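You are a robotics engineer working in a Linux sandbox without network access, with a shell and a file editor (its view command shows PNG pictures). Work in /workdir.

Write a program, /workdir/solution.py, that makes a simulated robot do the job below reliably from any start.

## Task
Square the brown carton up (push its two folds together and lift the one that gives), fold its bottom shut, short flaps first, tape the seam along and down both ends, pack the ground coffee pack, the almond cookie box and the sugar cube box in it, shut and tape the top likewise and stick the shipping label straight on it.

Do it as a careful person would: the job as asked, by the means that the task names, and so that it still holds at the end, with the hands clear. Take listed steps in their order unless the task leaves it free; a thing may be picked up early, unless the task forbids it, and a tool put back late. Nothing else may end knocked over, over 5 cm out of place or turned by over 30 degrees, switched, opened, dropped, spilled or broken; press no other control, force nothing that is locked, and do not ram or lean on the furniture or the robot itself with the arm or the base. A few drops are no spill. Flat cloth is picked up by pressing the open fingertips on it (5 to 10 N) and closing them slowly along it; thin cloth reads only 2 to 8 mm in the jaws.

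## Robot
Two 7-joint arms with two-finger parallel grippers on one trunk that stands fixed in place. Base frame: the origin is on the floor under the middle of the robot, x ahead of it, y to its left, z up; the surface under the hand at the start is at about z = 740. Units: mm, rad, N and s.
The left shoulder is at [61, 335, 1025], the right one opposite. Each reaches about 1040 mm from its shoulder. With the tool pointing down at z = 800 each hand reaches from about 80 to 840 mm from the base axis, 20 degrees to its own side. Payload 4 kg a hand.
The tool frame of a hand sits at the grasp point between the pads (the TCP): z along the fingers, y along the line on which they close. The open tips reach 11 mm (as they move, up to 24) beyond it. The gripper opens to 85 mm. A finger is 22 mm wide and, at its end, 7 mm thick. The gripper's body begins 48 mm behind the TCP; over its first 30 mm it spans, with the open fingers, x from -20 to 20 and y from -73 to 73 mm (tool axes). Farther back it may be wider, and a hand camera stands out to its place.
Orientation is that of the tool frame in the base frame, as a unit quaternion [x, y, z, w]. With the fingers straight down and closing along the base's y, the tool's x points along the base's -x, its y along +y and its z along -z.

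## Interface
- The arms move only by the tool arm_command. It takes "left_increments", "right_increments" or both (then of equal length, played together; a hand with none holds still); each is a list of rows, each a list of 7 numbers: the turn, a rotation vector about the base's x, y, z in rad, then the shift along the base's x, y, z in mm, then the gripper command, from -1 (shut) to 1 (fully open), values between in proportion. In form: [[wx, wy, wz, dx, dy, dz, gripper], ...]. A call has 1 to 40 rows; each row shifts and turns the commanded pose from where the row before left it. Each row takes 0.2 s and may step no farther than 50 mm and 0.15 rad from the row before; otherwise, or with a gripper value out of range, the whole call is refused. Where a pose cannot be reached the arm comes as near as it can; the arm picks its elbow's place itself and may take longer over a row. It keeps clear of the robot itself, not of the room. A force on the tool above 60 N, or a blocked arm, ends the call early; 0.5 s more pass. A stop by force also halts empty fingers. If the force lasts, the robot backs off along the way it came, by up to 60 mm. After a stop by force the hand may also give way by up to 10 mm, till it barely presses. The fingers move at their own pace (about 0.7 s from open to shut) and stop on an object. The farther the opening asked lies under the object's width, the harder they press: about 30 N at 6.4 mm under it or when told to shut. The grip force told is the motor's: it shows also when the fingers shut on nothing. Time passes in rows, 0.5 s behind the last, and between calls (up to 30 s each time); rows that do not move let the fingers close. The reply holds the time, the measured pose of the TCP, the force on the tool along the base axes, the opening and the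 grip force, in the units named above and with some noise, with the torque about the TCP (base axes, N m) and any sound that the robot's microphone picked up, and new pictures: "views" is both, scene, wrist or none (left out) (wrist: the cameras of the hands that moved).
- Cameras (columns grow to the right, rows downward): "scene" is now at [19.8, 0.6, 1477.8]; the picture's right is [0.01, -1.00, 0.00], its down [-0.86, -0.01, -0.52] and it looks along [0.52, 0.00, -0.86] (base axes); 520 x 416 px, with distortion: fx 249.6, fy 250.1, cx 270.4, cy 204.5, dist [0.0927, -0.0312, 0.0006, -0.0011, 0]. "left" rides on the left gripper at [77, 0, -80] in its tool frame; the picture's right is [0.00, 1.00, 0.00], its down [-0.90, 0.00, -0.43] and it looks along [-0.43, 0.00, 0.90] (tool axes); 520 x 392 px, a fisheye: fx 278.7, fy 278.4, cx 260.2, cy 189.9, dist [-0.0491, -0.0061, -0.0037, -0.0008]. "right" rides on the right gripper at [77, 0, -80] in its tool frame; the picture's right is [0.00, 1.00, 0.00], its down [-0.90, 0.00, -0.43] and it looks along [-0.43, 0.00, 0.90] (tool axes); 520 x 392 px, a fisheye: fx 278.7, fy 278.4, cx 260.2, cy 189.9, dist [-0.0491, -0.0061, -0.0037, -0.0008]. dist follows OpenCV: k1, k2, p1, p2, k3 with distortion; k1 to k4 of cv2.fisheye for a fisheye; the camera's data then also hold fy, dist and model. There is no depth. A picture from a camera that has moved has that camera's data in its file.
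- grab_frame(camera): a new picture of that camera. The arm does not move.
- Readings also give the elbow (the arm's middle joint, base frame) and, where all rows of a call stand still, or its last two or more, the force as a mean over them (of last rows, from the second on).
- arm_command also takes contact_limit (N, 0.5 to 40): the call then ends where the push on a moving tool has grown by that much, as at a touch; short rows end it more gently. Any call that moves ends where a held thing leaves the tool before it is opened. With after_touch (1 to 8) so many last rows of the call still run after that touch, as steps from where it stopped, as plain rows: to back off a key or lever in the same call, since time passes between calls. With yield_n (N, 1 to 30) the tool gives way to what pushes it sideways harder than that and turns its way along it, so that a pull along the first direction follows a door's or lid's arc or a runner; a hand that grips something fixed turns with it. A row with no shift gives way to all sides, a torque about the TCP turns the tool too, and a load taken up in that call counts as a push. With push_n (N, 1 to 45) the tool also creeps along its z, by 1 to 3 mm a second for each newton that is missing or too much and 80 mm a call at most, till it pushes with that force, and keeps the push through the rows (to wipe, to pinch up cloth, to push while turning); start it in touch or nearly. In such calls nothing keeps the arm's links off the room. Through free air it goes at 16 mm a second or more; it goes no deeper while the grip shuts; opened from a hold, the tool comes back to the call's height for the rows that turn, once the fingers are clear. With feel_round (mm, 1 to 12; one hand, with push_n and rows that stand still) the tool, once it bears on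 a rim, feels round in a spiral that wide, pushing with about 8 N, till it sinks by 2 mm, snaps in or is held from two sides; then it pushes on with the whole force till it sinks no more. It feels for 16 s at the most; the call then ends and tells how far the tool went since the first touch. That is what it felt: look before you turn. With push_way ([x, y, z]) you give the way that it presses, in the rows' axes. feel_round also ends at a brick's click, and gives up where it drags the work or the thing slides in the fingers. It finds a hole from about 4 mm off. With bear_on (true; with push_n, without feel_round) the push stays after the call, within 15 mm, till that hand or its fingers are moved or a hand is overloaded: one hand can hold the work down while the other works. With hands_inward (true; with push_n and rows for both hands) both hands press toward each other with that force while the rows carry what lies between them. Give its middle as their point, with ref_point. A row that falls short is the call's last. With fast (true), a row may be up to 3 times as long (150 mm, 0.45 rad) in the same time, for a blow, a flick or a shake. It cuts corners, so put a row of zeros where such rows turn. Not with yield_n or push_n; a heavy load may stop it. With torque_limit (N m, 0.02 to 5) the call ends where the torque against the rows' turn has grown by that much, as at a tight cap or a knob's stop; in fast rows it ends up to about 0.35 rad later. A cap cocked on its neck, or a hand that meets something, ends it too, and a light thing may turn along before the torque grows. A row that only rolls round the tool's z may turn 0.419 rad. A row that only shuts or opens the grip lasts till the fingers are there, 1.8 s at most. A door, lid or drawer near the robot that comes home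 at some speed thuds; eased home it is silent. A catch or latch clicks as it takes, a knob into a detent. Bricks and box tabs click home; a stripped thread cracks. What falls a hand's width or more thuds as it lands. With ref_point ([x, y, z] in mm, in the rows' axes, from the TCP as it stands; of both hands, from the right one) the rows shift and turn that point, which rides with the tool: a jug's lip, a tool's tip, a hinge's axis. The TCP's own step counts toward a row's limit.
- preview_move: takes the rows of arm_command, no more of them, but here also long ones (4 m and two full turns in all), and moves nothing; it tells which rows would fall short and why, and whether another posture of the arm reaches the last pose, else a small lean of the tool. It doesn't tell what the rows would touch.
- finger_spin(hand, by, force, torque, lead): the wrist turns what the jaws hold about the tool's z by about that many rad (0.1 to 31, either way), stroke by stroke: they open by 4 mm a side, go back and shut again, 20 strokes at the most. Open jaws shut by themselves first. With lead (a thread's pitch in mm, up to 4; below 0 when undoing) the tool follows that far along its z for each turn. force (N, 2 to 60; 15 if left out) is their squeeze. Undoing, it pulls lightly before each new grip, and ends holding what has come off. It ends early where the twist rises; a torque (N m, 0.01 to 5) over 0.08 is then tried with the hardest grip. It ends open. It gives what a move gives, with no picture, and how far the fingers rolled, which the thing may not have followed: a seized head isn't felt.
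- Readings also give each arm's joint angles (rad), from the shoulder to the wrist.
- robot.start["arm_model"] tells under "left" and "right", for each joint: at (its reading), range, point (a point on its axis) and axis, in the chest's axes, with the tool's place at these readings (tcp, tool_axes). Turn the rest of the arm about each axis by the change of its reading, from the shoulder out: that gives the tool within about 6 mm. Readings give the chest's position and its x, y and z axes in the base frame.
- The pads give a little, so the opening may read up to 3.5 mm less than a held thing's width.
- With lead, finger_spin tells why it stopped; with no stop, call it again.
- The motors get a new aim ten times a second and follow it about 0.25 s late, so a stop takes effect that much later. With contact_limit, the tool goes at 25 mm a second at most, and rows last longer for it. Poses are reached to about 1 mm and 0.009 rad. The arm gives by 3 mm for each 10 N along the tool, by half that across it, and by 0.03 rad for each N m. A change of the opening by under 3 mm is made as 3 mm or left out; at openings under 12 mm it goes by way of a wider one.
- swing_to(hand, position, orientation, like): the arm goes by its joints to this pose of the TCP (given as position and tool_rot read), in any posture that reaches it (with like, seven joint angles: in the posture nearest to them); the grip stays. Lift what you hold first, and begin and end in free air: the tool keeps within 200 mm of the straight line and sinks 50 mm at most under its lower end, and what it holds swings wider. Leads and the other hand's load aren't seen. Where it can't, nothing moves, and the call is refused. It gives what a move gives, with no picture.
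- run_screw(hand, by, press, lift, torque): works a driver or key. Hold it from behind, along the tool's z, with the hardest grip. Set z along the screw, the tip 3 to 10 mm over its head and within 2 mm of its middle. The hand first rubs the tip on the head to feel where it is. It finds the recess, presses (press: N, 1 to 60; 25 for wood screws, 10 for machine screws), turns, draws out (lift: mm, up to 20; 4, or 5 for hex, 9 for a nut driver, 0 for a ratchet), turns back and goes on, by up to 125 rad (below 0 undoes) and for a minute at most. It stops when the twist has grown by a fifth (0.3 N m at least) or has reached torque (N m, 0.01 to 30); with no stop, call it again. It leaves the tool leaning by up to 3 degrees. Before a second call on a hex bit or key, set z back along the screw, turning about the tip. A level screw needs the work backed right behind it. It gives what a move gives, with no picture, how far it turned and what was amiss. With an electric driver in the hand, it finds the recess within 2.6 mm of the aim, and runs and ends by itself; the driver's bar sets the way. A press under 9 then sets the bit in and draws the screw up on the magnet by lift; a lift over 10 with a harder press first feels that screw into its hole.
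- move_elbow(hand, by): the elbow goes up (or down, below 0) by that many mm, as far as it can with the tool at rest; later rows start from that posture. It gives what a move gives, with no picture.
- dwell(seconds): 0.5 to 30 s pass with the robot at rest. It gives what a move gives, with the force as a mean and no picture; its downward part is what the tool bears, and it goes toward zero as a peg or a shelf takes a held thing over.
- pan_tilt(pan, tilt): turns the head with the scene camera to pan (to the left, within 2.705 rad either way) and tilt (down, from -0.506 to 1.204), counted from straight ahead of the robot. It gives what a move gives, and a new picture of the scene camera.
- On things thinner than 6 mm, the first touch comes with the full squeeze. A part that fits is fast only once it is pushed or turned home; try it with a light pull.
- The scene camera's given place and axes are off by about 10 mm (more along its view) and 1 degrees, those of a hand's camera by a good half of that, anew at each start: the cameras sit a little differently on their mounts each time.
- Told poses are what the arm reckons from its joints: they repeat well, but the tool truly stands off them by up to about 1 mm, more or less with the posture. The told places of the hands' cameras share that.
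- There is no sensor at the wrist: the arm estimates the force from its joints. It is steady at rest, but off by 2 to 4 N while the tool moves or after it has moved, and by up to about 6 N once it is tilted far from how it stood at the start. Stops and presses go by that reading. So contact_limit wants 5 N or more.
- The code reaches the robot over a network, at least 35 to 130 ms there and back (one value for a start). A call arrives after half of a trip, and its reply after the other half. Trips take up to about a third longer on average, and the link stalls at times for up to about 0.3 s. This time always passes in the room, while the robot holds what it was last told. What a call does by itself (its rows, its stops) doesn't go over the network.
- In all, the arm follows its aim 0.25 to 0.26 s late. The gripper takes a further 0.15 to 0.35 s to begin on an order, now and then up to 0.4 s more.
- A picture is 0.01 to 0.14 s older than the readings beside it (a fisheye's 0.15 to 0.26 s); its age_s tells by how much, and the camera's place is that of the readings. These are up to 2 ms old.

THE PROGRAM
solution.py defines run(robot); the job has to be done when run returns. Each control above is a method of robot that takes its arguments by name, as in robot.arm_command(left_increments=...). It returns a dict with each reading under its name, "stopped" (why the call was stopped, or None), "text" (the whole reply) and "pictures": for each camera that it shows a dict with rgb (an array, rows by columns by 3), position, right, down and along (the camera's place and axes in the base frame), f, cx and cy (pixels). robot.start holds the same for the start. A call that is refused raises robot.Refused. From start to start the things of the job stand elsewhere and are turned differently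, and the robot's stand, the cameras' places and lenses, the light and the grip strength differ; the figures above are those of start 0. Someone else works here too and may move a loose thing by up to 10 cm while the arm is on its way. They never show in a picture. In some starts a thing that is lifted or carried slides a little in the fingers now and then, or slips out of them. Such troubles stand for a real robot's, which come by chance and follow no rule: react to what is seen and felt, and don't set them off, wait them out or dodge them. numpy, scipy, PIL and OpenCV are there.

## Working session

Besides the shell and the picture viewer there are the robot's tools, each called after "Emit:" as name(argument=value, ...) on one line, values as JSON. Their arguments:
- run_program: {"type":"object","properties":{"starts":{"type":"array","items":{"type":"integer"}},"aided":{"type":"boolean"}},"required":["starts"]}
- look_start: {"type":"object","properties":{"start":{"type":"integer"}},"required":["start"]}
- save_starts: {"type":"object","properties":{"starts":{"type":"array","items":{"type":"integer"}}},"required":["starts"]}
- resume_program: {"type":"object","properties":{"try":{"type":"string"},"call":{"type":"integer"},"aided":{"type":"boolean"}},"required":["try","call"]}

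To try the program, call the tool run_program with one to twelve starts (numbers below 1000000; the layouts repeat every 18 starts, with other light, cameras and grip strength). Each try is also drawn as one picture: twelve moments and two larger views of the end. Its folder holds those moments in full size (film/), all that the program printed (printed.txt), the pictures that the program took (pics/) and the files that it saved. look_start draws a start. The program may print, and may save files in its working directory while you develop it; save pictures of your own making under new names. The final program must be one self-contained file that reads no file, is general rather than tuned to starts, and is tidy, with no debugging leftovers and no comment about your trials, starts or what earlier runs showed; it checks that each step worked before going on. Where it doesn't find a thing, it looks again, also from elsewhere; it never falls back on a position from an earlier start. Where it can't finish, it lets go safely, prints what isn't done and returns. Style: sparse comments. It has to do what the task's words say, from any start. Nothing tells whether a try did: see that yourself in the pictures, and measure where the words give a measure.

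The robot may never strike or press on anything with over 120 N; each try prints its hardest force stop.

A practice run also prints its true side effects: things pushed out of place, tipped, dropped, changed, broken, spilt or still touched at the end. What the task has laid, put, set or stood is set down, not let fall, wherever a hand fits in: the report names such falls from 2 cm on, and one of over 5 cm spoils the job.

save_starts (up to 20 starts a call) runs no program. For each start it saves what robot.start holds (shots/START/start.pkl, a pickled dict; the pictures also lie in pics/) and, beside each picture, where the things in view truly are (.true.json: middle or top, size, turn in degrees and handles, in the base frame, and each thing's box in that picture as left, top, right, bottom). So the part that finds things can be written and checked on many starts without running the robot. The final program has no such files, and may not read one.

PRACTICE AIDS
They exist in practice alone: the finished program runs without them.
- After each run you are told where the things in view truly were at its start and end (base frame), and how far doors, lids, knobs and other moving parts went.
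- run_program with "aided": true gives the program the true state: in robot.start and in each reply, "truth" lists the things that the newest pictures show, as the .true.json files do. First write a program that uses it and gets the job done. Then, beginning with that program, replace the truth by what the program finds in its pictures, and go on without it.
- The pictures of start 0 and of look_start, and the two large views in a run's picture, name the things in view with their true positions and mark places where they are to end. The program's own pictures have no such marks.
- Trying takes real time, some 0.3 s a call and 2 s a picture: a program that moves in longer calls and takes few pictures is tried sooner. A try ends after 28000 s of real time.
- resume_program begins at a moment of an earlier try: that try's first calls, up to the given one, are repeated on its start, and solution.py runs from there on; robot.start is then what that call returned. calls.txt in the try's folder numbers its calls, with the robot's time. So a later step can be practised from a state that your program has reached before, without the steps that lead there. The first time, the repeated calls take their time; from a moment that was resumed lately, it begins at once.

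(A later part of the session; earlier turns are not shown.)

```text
truly, parts that move: brown carton back top flap turns from 90 (shut) to 0 (open) degrees: 0 at the start, 0 to 0 on the way, 0 at the end; brown carton back wall turns from 90 (shut) to 0 (open) degrees: 178 at the start, 178 to 178 on the way, 178 at the end; brown carton front top flap turns from 90 (shut) to 0 (open) degrees: 0 at the start, 0 to 0 on the way, 0 at the end; brown carton back bottom flap turns from 90 (shut) to 0 (open) degrees: 0 at the start, 0 to 0 on the way, 0 at the end; brown carton left top flap turns from 90 (shut) to 0 (open) degrees: 0 at the start, 0 to 0 on the way, 0 at the end; brown carton left wall turns from 90 (shut) to 0 (open) degrees: 2 at the start, 2 to 2 on the way, 2 at the end; brown carton front bottom flap turns from 90 (shut) to 0 (open) degrees: 0 at the start, 0 to 0 on the way, 0 at the end; brown carton left bottom flap turns from 90 (shut) to 0 (open) degrees: 0 at the start, 0 to 0 on the way, 0 at the end
Stopped: a hand ran into something. Not done: squaring the carton, standing it bottom up, folding the bottom, taping the bottom, turning the carton over, opening the top, packing, folding the top, taping the top, labelling.

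start 62: the program ran to its end; ended at 126 s after 56 calls; force stops 0; side effects: none; picture: runs/034_start62/film.png
truly, at the start (base frame, mm): brown carton middle [636.0, -215.0, 742.0], turned -79.0 degrees; ground coffee pack middle [421.0, 8.0, 760.0], turned -88.0 degrees; brown carton inside top [592.0, -224.0, 813.0], turned -79.0 degrees; almond cookie box middle [393.0, -197.0, 759.0], turned 33.0 degrees; sugar cube box middle [568.0, 13.0, 755.0], turned -75.0 degrees; shipping label middle [706.0, -26.0, 815.0], turned -90.0 degrees; brown carton back bottom flap middle [578.0, -369.0, 751.0], turned to 0.0 degrees (shut 90.0, open 0.0); red tape gun middle [531.0, -554.0, 769.0], turned 3.0 degrees; brown carton back wall middle [663.0, -352.0, 751.0], turned to 178.0 degrees (shut 90.0, open 0.0); brown carton front bottom flap middle [551.0, -232.0, 742.0], turned to 0.0 degrees (shut 90.0, open 0.0); brown carton left bottom flap middle [549.0, -201.0, 748.0], turned to 0.0 degrees (shut 90.0, open 0.0); brown carton left wall middle [630.0, -186.0, 748.0], turned to 2.0 degrees (shut 90.0, open 0.0); brown carton back top flap middle [748.0, -336.0, 751.0], turned to 0.0 degrees (shut 90.0, open 0.0); brown carton front top flap middle [721.0, -199.0, 742.0], turned to 0.0 degrees (shut 90.0, open 0.0); brown carton left top flap middle [711.0, -170.0, 748.0], turned to 0.0 degrees (shut 90.0, open 0.0); label feeder middle [736.0, -26.0, 777.0], turned -90.0 degrees
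truly, at the end (base frame, mm): brown carton middle [636.0, -215.0, 742.0], turned -79.0 degrees; ground coffee pack middle [421.0, 8.0, 760.0], turned -88.0 degrees; brown carton inside top [592.0, -224.0, 813.0], turned -79.0 degrees; almond cookie box middle [482.0, 138.0, 759.0], turned 0.0 degrees; sugar cube box middle [568.0, 13.0, 755.0], turned -75.0 degrees; shipping label middle [706.0, -26.0, 815.0], turned -90.0 degrees; red tape gun middle [531.0, -554.0, 769.0], turned 3.0 degrees; brown carton back bottom flap middle [578.0, -369.0, 751.0], turned to 0.0 degrees (shut 90.0, open 0.0); brown carton back wall middle [663.0, -352.0, 751.0], turned to 178.0 degrees (shut 90.0, open 0.0); brown carton front bottom flap middle [551.0, -232.0, 742.0], turned to 0.0 degrees (shut 90.0, open 0.0); red napkin middle [702.0, 221.0, 748.0], its own corners [[672.0, 348.0, 741.0], [741.0, 166.0, 754.0], [719.0, 268.0, 755.0], [830.0, 215.0, 749.0]], 36% lying open; brown carton left bottom flap middle [549.0, -201.0, 748.0], turned to 0.0 degrees (shut 90.0, open 0.0)
truly, parts that move: brown carton back bottom flap turns from 90 (shut) to 0 (open) degrees: 0 at the start, 0 to 0 on the way, 0 at the end; brown carton back wall turns from 90 (shut) to 0 (open) degrees: 178 at the start, 178 to 178 on the way, 178 at the end; brown carton front bottom flap turns from 90 (shut) to 0 (open) degrees: 0 at the start, 0 to 0 on the way, 0 at the end; brown carton left bottom flap turns from 90 (shut) to 0 (open) degrees: 0 at the start, 0 to 0 on the way, 0 at the end; brown carton left wall turns from 90 (shut) to 0 (open) degrees: 2 at the start, 2 to 2 on the way, 2 at the end; brown carton back top flap turns from 90 (shut) to 0 (open) degrees: 0 at the start,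 0 to 0 on the way, 0 at the end; brown carton front top flap turns from 90 (shut) to 0 (open) degrees: 0 at the start, 0 to 0 on the way, 0 at the end; brown carton left top flap turns from 90 (shut) to 0 (open) degrees: 0 at the start, 0 to 0 on the way, 0 at the end
Stopped: a pose is out of reach. Not done: squaring the carton, standing it bottom up, folding the bottom, taping the bottom, turning the carton over, opening the top, packing, folding the top, taping the top, labelling.

start 63: the program ran to its end; ended at 57 s after 26 calls; force stops 2, the hardest at 60 N; side effects: none; picture: runs/034_start63/film.png
truly, at the start (base frame, mm): brown carton middle [691.0, -48.0, 742.0], turned -95.0 degrees; ground coffee pack middle [507.0, 143.0, 760.0], turned -14.0 degrees; brown carton inside top [646.0, -44.0, 813.0], turned -95.0 degrees; almond cookie box middle [483.0, 286.0, 759.0], turned -43.0 degrees; sugar cube box middle [645.0, 192.0, 755.0], turned 104.0 degrees; shipping label middle [757.0, 176.0, 815.0], turned -72.0 degrees; brown carton back bottom flap middle [592.0, -179.0, 751.0], turned to 0.0 degrees (shut 90.0, open 0.0); brown carton back wall middle [678.0, -187.0, 751.0], turned to 178.0 degrees (shut 90.0, open 0.0); brown carton front bottom flap middle [605.0, -40.0, 742.0], turned to 0.0 degrees (shut 90.0, open 0.0); brown carton left bottom flap middle [611.0, -10.0, 748.0], turned to 0.0 degrees (shut 90.0, open 0.0); red napkin middle [752.0, 421.0, 748.0], its own corners [[722.0, 548.0, 741.0], [791.0, 367.0, 754.0], [769.0, 468.0, 755.0], [880.0, 415.0, 749.0]], 36% lying open; red tape gun middle [624.0, -421.0, 769.0], turned 2.0 degrees; brown carton back top flap middle [764.0, -195.0, 751.0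], turned to 0.0 degrees (shut 90.0, open 0.0); brown carton left wall middle [693.0, -18.0, 748.0], turned to 2.0 degrees (shut 90.0, open 0.0); label feeder middle [785.0, 185.0, 777.0], turned -72.0 degrees; brown carton front top flap middle [776.0, -55.0, 742.0], turned to 0.0 degrees (shut 90.0, open 0.0)
truly, at the end (base frame, mm): ground coffee pack middle [507.0, 143.0, 760.0], turned -14.0 degrees; brown carton inside top [646.0, -44.0, 813.0], turned -95.0 degrees; almond cookie box middle [483.0, 286.0, 759.0], turned -43.0 degrees; sugar cube box middle [645.0, 192.0, 755.0], turned 104.0 degrees; shipping label middle [757.0, 176.0, 815.0], turned -72.0 degrees; brown carton back wall middle [678.0, -187.0, 751.0], turned to 178.0 degrees (shut 90.0, open 0.0); brown carton back top flap middle [764.0, -195.0, 751.0], turned to 0.0 degrees (shut 90.0, open 0.0); brown carton back bottom flap middle [592.0, -179.0, 751.0], turned to 0.0 degrees (shut 90.0, open 0.0); brown carton left wall middle [693.0, -18.0, 748.0], turned to 2.0 degrees (shut 90.0, open 0.0); brown carton front bottom flap middle [605.0, -40.0, 742.0], turned to 0.0 degrees (shut 90.0, open 0.0); brown carton left bottom flap middle [611.0, -10.0, 748.0], turned to 0.0 degrees (shut 90.0, open 0.0); brown carton front top flap middle [776.0, -55.0, 742.0], turned to 0.0 degrees (shut 90.0, open 0.0); brown carton left top flap middle [775.0, -25.0, 748.0], turned to 0.0 degrees (shut 90.0, open 0.0); carton leaflet middle [968.0, -137.0, 873.0], turned -81.0 degrees; red tape gun middle [624.0, -421.0, 769.0], turned 2.0 degrees; label feeder middle [785.0, 185.0, 777.0], turned -72.0 degrees
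truly, parts that move: brown carton back bottom flap turns from 90 (shut) to 0 (open) degrees: 0 at the start, 0 to 0 on the way, 0 at the end; brown carton back wall turns from 90 (shut) to 0 (open) degrees: 178 at the start, 178 to 178 on the way, 178 at the end; brown carton front bottom flap turns from 90 (shut) to 0 (open) degrees: 0 at the start, 0 to 0 on the way, 0 at the end; brown carton left bottom flap turns from 90 (shut) to 0 (open) degrees: 0 at the start, 0 to 0 on the way, 0 at the end; brown carton back top flap turns from 90 (shut) to 0 (open) degrees: 0 at the start, 0 to 0 on the way, 0 at the end; brown carton left wall turns from 90 (shut) to 0 (open) degrees: 2 at the start, 2 to 2 on the way, 2 at the end; brown carton front top flap turns from 90 (shut) to 0 (open) degrees: 0 at the start, 0 to 0 on the way, 0 at the end; brown carton left top flap turns from 90 (shut) to 0 (open) degrees: 0 at the start, 0 to 0 on the way, 0 at the end
Stopped: a hand ran into something. Not done: squaring the carton, standing it bottom up, folding the bottom, taping the bottom, turning the carton over, opening the top, packing, folding the top, taping the top, labelling.

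start 64: the program ran to its end; ended at 325 s after 126 calls; force stops 0; side effects: none; picture: runs/034_start64/film.png
truly, at the start (base frame, mm): ground coffee pack middle [367.0, 84.0, 760.0], turned 14.0 degrees; brown carton inside top [519.0, -166.0, 813.0], turned -4.0 degrees; almond cookie box middle [379.0, 203.0, 759.0], turned 20.0 degrees; sugar cube box middle [504.0, 125.0, 755.0], turned -86.0 degrees; shipping label middle [664.0, 120.0, 815.0], turned -97.0 degrees; brown carton left bottom flap middle [487.0, -202.0, 748.0], turned to 0.0 degrees (shut 90.0, open 0.0); brown carton front bottom flap middle [517.0, -208.0, 742.0], turned to 0.0 degrees (shut 90.0, open 0.0); brown carton left wall middle [492.0, -120.0, 748.0], turned to 2.0 degrees (shut 90.0, open 0.0); brown carton back bottom flap middle [656.0, -217.0, 751.0], turned to 0.0 degrees (shut 90.0, open 0.0); brown carton left top flap middle [497.0, -38.0, 748.0], turned to 0.0 degrees (shut 90.0, open 0.0); label feeder middle [694.0, 116.0, 777.0], turned -97.0 degrees; brown carton back wall middle [662.0, -131.0, 751.0], turned to 178.0 degrees (shut 90.0, open 0.0); red tape gun middle [485.0, -419.0, 769.0], turned 26.0 degrees; brown carton front top flap middle [528.0, -36.0, 742.0], turned to 0.0 degrees (shut 90.0, open 0.0); brown carton back top flap middle [667.0, -45.0, 751.0], turned to 0.0 degrees (shut 90.0, open 0.0); red napkin middle [652.0, 371.0, 748.0], its own corners [[622.0, 498.0, 741.0], [691.0, 316.0, 754.0], [669.0, 418.0, 755.0], [780.0, 365.0, 749.0]], 36% lying open
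truly, at the end (base frame, mm): brown carton middle [438.0, -141.0, 861.0], turned -163.0 degrees; ground coffee pack middle [367.0, 84.0, 760.0], turned 14.0 degrees; brown carton inside top [459.0, -209.0, 906.0], turned -163.0 degrees; almond cookie box middle [379.0, 203.0, 759.0], turned 20.0 degrees; sugar cube box middle [504.0, 125.0, 755.0], turned -86.0 degrees; shipping label middle [664.0, 120.0, 815.0], turned -97.0 degrees; brown carton back bottom flap middle [467.0, -253.0, 934.0], turned to 52.8 degrees (shut 90.0, open 0.0); brown carton back wall middle [475.0, -280.0, 861.0], turned to 92.3 degrees (shut 90.0, open 0.0); red tape gun middle [485.0, -419.0, 769.0], turned 26.0 degrees; brown carton right bottom flap middle [394.0, -231.0, 909.0], turned to 88.6 degrees (shut 90.0, open 0.0); brown carton right wall middle [359.0, -240.0, 861.0], turned to 87.7 degrees (shut 90.0, open 0.0); brown carton left bottom flap middle [520.0, -190.0, 909.0], turned to 88.6 degrees (shut 90.0, open 0.0); brown carton front bottom flap middle [447.0, -168.0, 934.0], turned to 52.8 degrees (shut 90.0, open 0.0); brown carton back top flap middle [475.0, -280.0, 775.0], turned to -0.7 degrees (shut 90.0, open 0.0); red napkin middle [652.0, 371.0, 748.0], its own corners [[622.0, 498.0, 741.0], [691.0, 316.0, 754.0], [669.0, 418.0, 755.0], [780.0, 365.0, 749.0]], 36% lying open; brown carton left wall middle [554.0, -181.0, 861.0], turned to 87.7 degrees (shut 90.0, open 0.0)
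truly, parts that move: brown carton left bottom flap turns from 90 (shut) to 0 (open) degrees: 0 at the start, 0 to 115.3 on the way, 88.6 at the end; brown carton front bottom flap turns from 90 (shut) to 0 (open) degrees: 0 at the start, -39.2 to 90.3 on the way, 52.8 at the end; brown carton left wall turns from 90 (shut) to 0 (open) degrees: 2 at the start, 2 to 128.9 on the way, 87.7 at the end; brown carton back bottom flap turns from 90 (shut) to 0 (open) degrees: 0 at the start, -42.1 to 90.3 on the way, 52.8 at the end; brown carton left top flap turns from 90 (shut) to 0 (open) degrees: 0 at the start, 0 to 0.4 on the way, 0.3 at the end; brown carton back wall turns from 90 (shut) to 0 (open) degrees: 178 at the start, 51.1 to 178 on the way, 92.3 at the end; brown carton front top flap turns from 90 (shut) to 0 (open) degrees: 0 at the start, -0.2 to 11.4 on the way, 1.8 at the end; brown carton back top flap turns from 90 (shut) to 0 (open) degrees: 0 at the start, -0.7 to 10.3 on the way, -0.7 at the end
Stopped: the tape gun can't be taken. Not done: taping the bottom, turning the carton over, opening the top, packing, folding the top, taping the top, labelling.

start 65: the program ran to its end; ended at 43 s after 22 calls; force stops 0; side effects: none; picture: runs/034_start65/film.png
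truly, at the start (base frame, mm): brown carton middle [574.0, -126.0, 742.0], turned -91.0 degrees; ground coffee pack middle [442.0, 37.0, 760.0], turned -107.0 degrees; brown carton inside top [529.0, -126.0, 813.0], turned -91.0 degrees; almond cookie box middle [538.0, 148.0, 759.0], turned -180.0 degrees; sugar cube box middle [579.0, 28.0, 755.0], turned -16.0 degrees; shipping label middle [697.0, 99.0, 815.0], turned -104.0 degrees; brown carton back bottom flap middle [485.0, -265.0, 751.0], turned to 0.0 degrees (shut 90.0, open 0.0); brown carton back wall middle [571.0, -266.0, 751.0], turned to 178.0 degrees (shut 90.0, open 0.0); brown carton front bottom flap middle [488.0, -125.0, 742.0], turned to 0.0 degrees (shut 90.0, open 0.0); brown carton left bottom flap middle [492.0, -95.0, 748.0], turned to 0.0 degrees (shut 90.0, open 0.0); brown carton left wall middle [575.0, -96.0, 748.0], turned to 2.0 degrees (shut 90.0, open 0.0); brown carton back top flap middle [658.0, -268.0, 751.0], turned to 0.0 degrees (shut 90.0, open 0.0); label feeder middle [726.0, 92.0, 777.0], turned -104.0 degrees; red napkin middle [703.0, 321.0, 748.0], its own corners [[672.0, 448.0, 741.0], [741.0, 266.0, 754.0], [719.0, 368.0, 755.0], [830.0, 315.0, 749.0]], 36% lying open; brown carton front top flap middle [660.0, -128.0, 742.0], turned to 0.0 degrees (shut 90.0, open 0.0); brown carton left top flap middle [657.0, -98.0, 748.0], turned to 0.0 degrees (shut 90.0, open 0.0)
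truly, at the end (base frame, mm): ground coffee pack middle [442.0, 37.0, 760.0], turned -107.0 degrees; brown carton inside top [529.0, -126.0, 813.0], turned -91.0 degrees; almond cookie box middle [538.0, 148.0, 759.0], turned -180.0 degrees; sugar cube box middle [579.0, 28.0, 755.0], turned -16.0 degrees; shipping label middle [697.0, 99.0, 815.0], turned -104.0 degrees; brown carton left wall middle [575.0, -96.0, 748.0], turned to 2.0 degrees (shut 90.0, open 0.0); brown carton left bottom flap middle [492.0, -95.0, 748.0], turned to 0.0 degrees (shut 90.0, open 0.0); brown carton back wall middle [571.0, -266.0, 751.0], turned to 178.0 degrees (shut 90.0, open 0.0); brown carton front top flap middle [660.0, -128.0, 742.0], turned to 0.0 degrees (shut 90.0, open 0.0); brown carton back top flap middle [658.0, -268.0, 751.0], turned to 0.0 degrees (shut 90.0, open 0.0); brown carton left top flap middle [657.0, -98.0, 748.0], turned to 0.0 degrees (shut 90.0, open 0.0); brown carton front bottom flap middle [488.0, -125.0, 742.0], turned to 0.0 degrees (shut 90.0, open 0.0); brown carton back bottom flap middle [485.0, -265.0, 751.0], turned to 0.0 degrees (shut 90.0, open 0.0); carton leaflet middle [820.0, -266.0, 873.0], turned -92.0 degrees; label feeder middle [726.0, 92.0, 777.0], turned -104.0 degrees; red tape gun middle [512.0, -536.0, 769.0], turned 5.0 degrees
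truly, parts that move: brown carton back bottom flap turns from 90 (shut) to 0 (open) degrees: 0 at the start, 0 to 0 on the way, 0 at the end; brown carton back wall turns from 90 (shut) to 0 (open) degrees: 178 at the start, 178 to 178 on the way, 178 at the end; brown carton front bottom flap turns from 90 (shut) to 0 (open) degrees: 0 at the start, 0 to 0 on the way, 0 at the end; brown carton left bottom flap turns from 90 (shut) to 0 (open) degrees: 0 at the start, 0 to 0 on the way, 0 at the end; brown carton left wall turns from 90 (shut) to 0 (open) degrees: 2 at the start, 2 to 2 on the way, 2 at the end; brown carton back top flap turns from 90 (shut) to 0 (open) degrees: 0 at the start, 0 to 0 on the way, 0 at the end; brown carton front top flap turns from 90 (shut) to 0 (open) degrees: 0 at the start, 0 to 0 on the way, 0 at the end; brown carton left top flap turns from 90 (shut) to 0 (open) degrees: 0 at the start, 0 to 0 on the way, 0 at the end
Stopped: a hand ran into something. Not done: squaring the carton, standing it bottom up, folding the bottom, taping the bottom, turning the carton over, opening the top, packing, folding the top, taping the top, labelling.

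start 68: the program ran to its end; ended at 114 s after 75 calls; force stops 0; side effects: none; picture: runs/034_start68/film.png
truly, at the start (base frame, mm): brown carton middle [429.0, -135.0, 742.0], turned -72.0 degrees; ground coffee pack middle [381.0, 84.0, 760.0], turned 1.0 degrees; brown carton inside top [387.0, -149.0, 813.0], turned -72.0 degrees; almond cookie box middle [442.0, 238.0, 759.0], turned -100.0 degrees; sugar cube box middle [512.0, 117.0, 755.0], turned 173.0 degrees; shipping label middle [668.0, 101.0, 815.0], turned -93.0 degrees; brown carton back top flap middle [555.0, -241.0, 751.0], turned to 0.0 degrees (shut 90.0, open 0.0); brown carton back wall middle [473.0, -268.0, 751.0], turned to 178.0 degrees (shut 90.0, open 0.0); brown carton front top flap middle [511.0, -108.0, 742.0], turned to 0.0 degrees (shut 90.0, open 0.0); brown carton left top flap middle [498.0, -81.0, 748.0], turned to 0.0 degrees (shut 90.0, open 0.0); brown carton left wall middle [420.0, -107.0, 748.0], turned to 2.0 degrees (shut 90.0, open 0.0); brown carton back bottom flap middle [391.0, -295.0, 751.0], turned to 0.0 degrees (shut 90.0, open 0.0); brown carton front bottom flap middle [347.0, -162.0, 742.0], turned to 0.0 degrees (shut 90.0, open 0.0); brown carton left bottom flap middle [341.0, -133.0, 748.0], turned to 0.0 degrees (shut 90.0, open 0.0); red tape gun middle [515.0, -456.0, 769.0], turned 1.0 degrees; label feeder middle [698.0, 99.0, 777.0], turned -93.0 degrees
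truly, at the end (base frame, mm): brown carton middle [429.0, -135.0, 742.0], turned -72.0 degrees; ground coffee pack middle [381.0, 84.0, 760.0], turned 1.0 degrees; brown carton inside top [387.0, -149.0, 813.0], turned -72.0 degrees; almond cookie box middle [442.0, 238.0, 759.0], turned -100.0 degrees; sugar cube box middle [512.0, 117.0, 755.0], turned 173.0 degrees; shipping label middle [668.0, 101.0, 815.0], turned -93.0 degrees; red tape gun middle [515.0, -456.0, 769.0], turned 1.0 degrees; red napkin middle [652.0, 371.0, 748.0], its own corners [[622.0, 498.0, 741.0], [691.0, 316.0, 754.0], [669.0, 418.0, 755.0], [780.0, 365.0, 749.0]], 36% lying open; brown carton back bottom flap middle [391.0, -295.0, 751.0], turned to 0.0 degrees (shut 90.0, open 0.0); brown carton right wall middle [483.0, -297.0, 744.0], turned to 2.0 degrees (shut 90.0, open 0.0); brown carton back wall middle [473.0, -268.0, 751.0], turned to 178.0 degrees (shut 90.0, open 0.0); brown carton right top flap middle [561.0, -271.0, 744.0], turned to -0.0 degrees (shut 90.0, open 0.0); brown carton back top flap middle [555.0, -241.0, 751.0], turned to 0.0 degrees (shut 90.0, open 0.0)
truly, parts that move: brown carton back top flap turns from 90 (shut) to 0 (open) degrees: 0 at the start, 0 to 0 on the way, 0 at the end; brown carton back wall turns from 90 (shut) to 0 (open) degrees: 178 at the start, 178 to 178 on the way, 178 at the end; brown carton front top flap turns from 90 (shut) to 0 (open) degrees: 0 at the start, 0 to 0 on the way, 0 at the end; brown carton left top flap turns from 90 (shut) to 0 (open) degrees: 0 at the start, 0 to 0 on the way, 0 at the end; brown carton left wall turns from 90 (shut) to 0 (open) degrees: 2 at the start, 2 to 2 on the way, 2 at the end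; brown carton back bottom flap turns from 90 (shut) to 0 (open) degrees: 0 at the start, 0 to 0 on the way, 0 at the end; brown carton front bottom flap turns from 90 (shut) to 0 (open) degrees: 0 at the start, 0 to 0 on the way, 0 at the end; brown carton left bottom flap turns from 90 (shut) to 0 (open) degrees: 0 at the start, 0 to 0 on the way, 0 at the end
Stopped: the almond cookie box isn't to be found. Not done: finding the things, squaring the carton, standing it bottom up, folding the bottom, taping the bottom, turning the carton over, opening the top, packing, folding the top, taping the top, labelling.

start 70: the program ran to its end; ended at 67 s after 33 calls; force stops 0; side effects: none; picture: runs/034_start70/film.png
truly, at the start (base frame, mm): brown carton middle [450.0, -195.0, 742.0], turned -90.0 degrees; ground coffee pack middle [385.0, -15.0, 760.0], turned 2.0 degrees; brown carton inside top [405.0, -195.0, 813.0], turned -90.0 degrees; almond cookie box middle [519.0, -40.0, 759.0], turned 159.0 degrees; sugar cube box middle [519.0, 96.0, 755.0], turned 44.0 degrees; shipping label middle [625.0, 25.0, 815.0], turned -90.0 degrees; brown carton back wall middle [450.0, -335.0, 751.0], turned to 178.0 degrees (shut 90.0, open 0.0); brown carton back bottom flap middle [364.0, -335.0, 751.0], turned to 0.0 degrees (shut 90.0, open 0.0); label feeder middle [655.0, 25.0, 777.0], turned -90.0 degrees; brown carton back top flap middle [536.0, -335.0, 751.0], turned to 0.0 degrees (shut 90.0, open 0.0); brown carton left wall middle [450.0, -165.0, 748.0], turned to 2.0 degrees (shut 90.0, open 0.0); brown carton front bottom flap middle [364.0, -195.0, 742.0], turned to 0.0 degrees (shut 90.0, open 0.0); brown carton left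 bottom flap middle [368.0, -165.0, 748.0], turned to 0.0 degrees (shut 90.0, open 0.0); brown carton front top flap middle [536.0, -195.0, 742.0], turned to 0.0 degrees (shut 90.0, open 0.0); brown carton left top flap middle [533.0, -165.0, 748.0], turned to 0.0 degrees (shut 90.0, open 0.0); red tape gun middle [494.0, -568.0, 769.0], turned 5.0 degrees
truly, at the end (base frame, mm): ground coffee pack middle [385.0, -15.0, 760.0], turned 2.0 degrees; brown carton inside top [405.0, -195.0, 813.0], turned -90.0 degrees; almond cookie box middle [519.0, -40.0, 759.0], turned 159.0 degrees; sugar cube box middle [519.0, 96.0, 755.0], turned 44.0 degrees; shipping label middle [625.0, 25.0, 815.0], turned -90.0 degrees; brown carton left wall middle [450.0, -165.0, 748.0], turned to 2.0 degrees (shut 90.0, open 0.0); brown carton left bottom flap middle [368.0, -165.0, 748.0], turned to 0.0 degrees (shut 90.0, open 0.0); brown carton back wall middle [450.0, -335.0, 751.0], turned to 178.0 degrees (shut 90.0, open 0.0); brown carton front bottom flap middle [364.0, -195.0, 742.0], turned to 0.0 degrees (shut 90.0, open 0.0); brown carton left top flap middle [533.0, -165.0, 748.0], turned to 0.0 degrees (shut 90.0, open 0.0); brown carton front top flap middle [536.0, -195.0, 742.0], turned to 0.0 degrees (shut 90.0, open 0.0); brown carton back top flap middle [536.0, -335.0, 751.0], turned to 0.0 degrees (shut 90.0, open 0.0); brown carton back bottom flap middle [364.0, -335.0, 751.0], turned to 0.0 degrees (shut 90.0, open 0.0); label feeder middle [655.0, 25.0, 777.0], turned -90.0 degrees
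truly, parts that move: brown carton back wall turns from 90 (shut) to 0 (open) degrees: 178 at the start, 178 to 178 on the way, 178 at the end; brown carton back bottom flap turns from 90 (shut) to 0 (open) degrees: 0 at the start, 0 to 0 on the way, 0 at the end; brown carton back top flap turns from 90 (shut) to 0 (open) degrees: 0 at the start, 0 to 0 on the way, 0 at the end; brown carton left wall turns from 90 (shut) to 0 (open) degrees: 2 at the start, 2 to 2 on the way, 2 at the end; brown carton front bottom flap turns from 90 (shut) to 0 (open) degrees: 0 at the start, 0 to 0 on the way, 0 at the end; brown carton left bottom flap turns from 90 (shut) to 0 (open) degrees: 0 at the start, 0 to 0 on the way, 0 at the end; brown carton front top flap turns from 90 (shut) to 0 (open) degrees: 0 at the start, 0 to 0 on the way, 0 at the end; brown carton left top flap turns from 90 (shut) to 0 (open) degrees: 0 at the start, 0 to 0 on the way, 0 at the end
Stopped: a pose is out of reach. Not done: squaring the carton, standing it bottom up, folding the bottom, taping the bottom, turning the carton over, opening the top, packing, folding the top, taping the top, labelling.
```

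```bash
cd /workdir; for s in 55 70; do ./lg 034_start$s | grep -v mount | tail -12; done; grep -h FAILED runs/034*/log.txt | cut -c1-130
```

```text
   scene [ 5.08 -3.25 -0.29  0.35  0.97  0.84] 0.6
   found leaflet 799 -172 2.5 q 0.00 ERR 13.4 -0.1 -0.5
   try 480 -240 14 cost 5 ease 0.38
== 1 squaring the carton  call 24 t=49 
   try 546 -195 -78 cost 60 ease 0.47
#25 slide:1511 t=58 |l 588,-172,911 F0,1,-1 w0 |r 556,-225,900 F0,1,1 w6 STOP row 23 (right hand): the force on the tool passed its limit at 60 N (the
   SHORT left hand : row 22 (row 22: the arm would meet the other arm; short by 27.0 mm and 0.087 rad)
FAILED a hand ran into something | run:1983 square:1528 slide:1511 travel:564 play:492
   T failed bw=178 lw=2
   T failed c=518,-214,742 yaw=-31.0 tilt=0 bw=178 lw=2
   T failed c=518,-214,742 yaw=-31.0 tilt=0 bw=178 lw=2
#29 let_go:1964 t=60 |l 588,-169,952 F4,-1,-2 w0 |r 560,-228,909 F3,1,-2 w0 STOP row 4 (left hand): the arm was blocked (hand on the other arm); the c
   T failed bw=178 lw=2
#30 let_go:1964 t=62 |l 453,-182,983 F-20,44,6 w0 |r 462,-231,973 F21,-44,-6 w0
   SHORT left hand : row 1 (row 1: the arm would meet the other arm; short by 36.0 mm and 0.0 rad)
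#31 let_go:1964 t=63 |l 453,-182,983 F-21,44,7 w0 |r 462,-231,973 F21,-44,-7 w0
   SHORT right hand : row 1 (row 1: the arm would meet the other arm; short by 38.0 mm and 0.0 rad)
#32 let_go:1967 t=64 |l 453,-183,995 F-19,44,6 w0 |r 462,-232,984 F18,-44,-5 w0
   SHORT left hand : row 1 (row 1: the arm would meet the other arm; short by 12.0 mm and 0.0 rad)
   SHORT right hand : row 1 (row 1: the arm would meet the other arm; short by 18.0 mm and 0.0 rad)
   SHORT in travel
   posture left 0.35 -> 0.34 [-1.01  0.61 -1.5   1.55  0.61  1.55 -0.5 ]
   posture right 0.41 -> 0.38 [-1.2   0.7  -1.5   1.45  0.7   1.62 -0.24]
#33 let_go:1967 t=67 |l 429,-152,1080 F-6,7,2 w84 |r 460,-233,1082 F6,-6,-1 w85 STOP row 3 (left hand): the arm was blocked (hand on the other arm); t
FAILED a hand ran into something | run:1983 square:1528 slide:1511 travel:569 travel:558 play:492
FAILED a hand ran into something | run:1983 square:1528 slide:1511 travel:564 play:492
FAILED a pose is out of reach | run:1983 square:1528 slide:1511 travel:569 travel:563 go:499 play:494
FAILED a hand ran into something | run:1983 square:1528 slide:1511 travel:564 play:492
FAILED a hand ran into something | run:1983 square:1528 slide:1511 travel:564 play:492
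FAILED a hand ran into something | run:1983 square:1528 slide:1511 travel:564 play:492
FAILED a pose is out of reach | run:1983 square:1528 slide:1511 travel:569 travel:564 play:494
FAILED a hand ran into something | run:1983 square:1528 slide:1511 travel:564 play:492
FAILED the tape gun can't be taken | run:1983 <lambda>:1971 tape:1784 fetch_gun:1705
FAILED a hand ran into something | run:1983 square:1528 slide:1511 travel:564 play:492
FAILED the almond cookie box isn't to be found | run:1983 <lambda>:1970 survey:1475 peer:1459
FAILED a pose is out of reach | run:1983 square:1528 slide:1511 travel:569 travel:563 go:499 play:494
```

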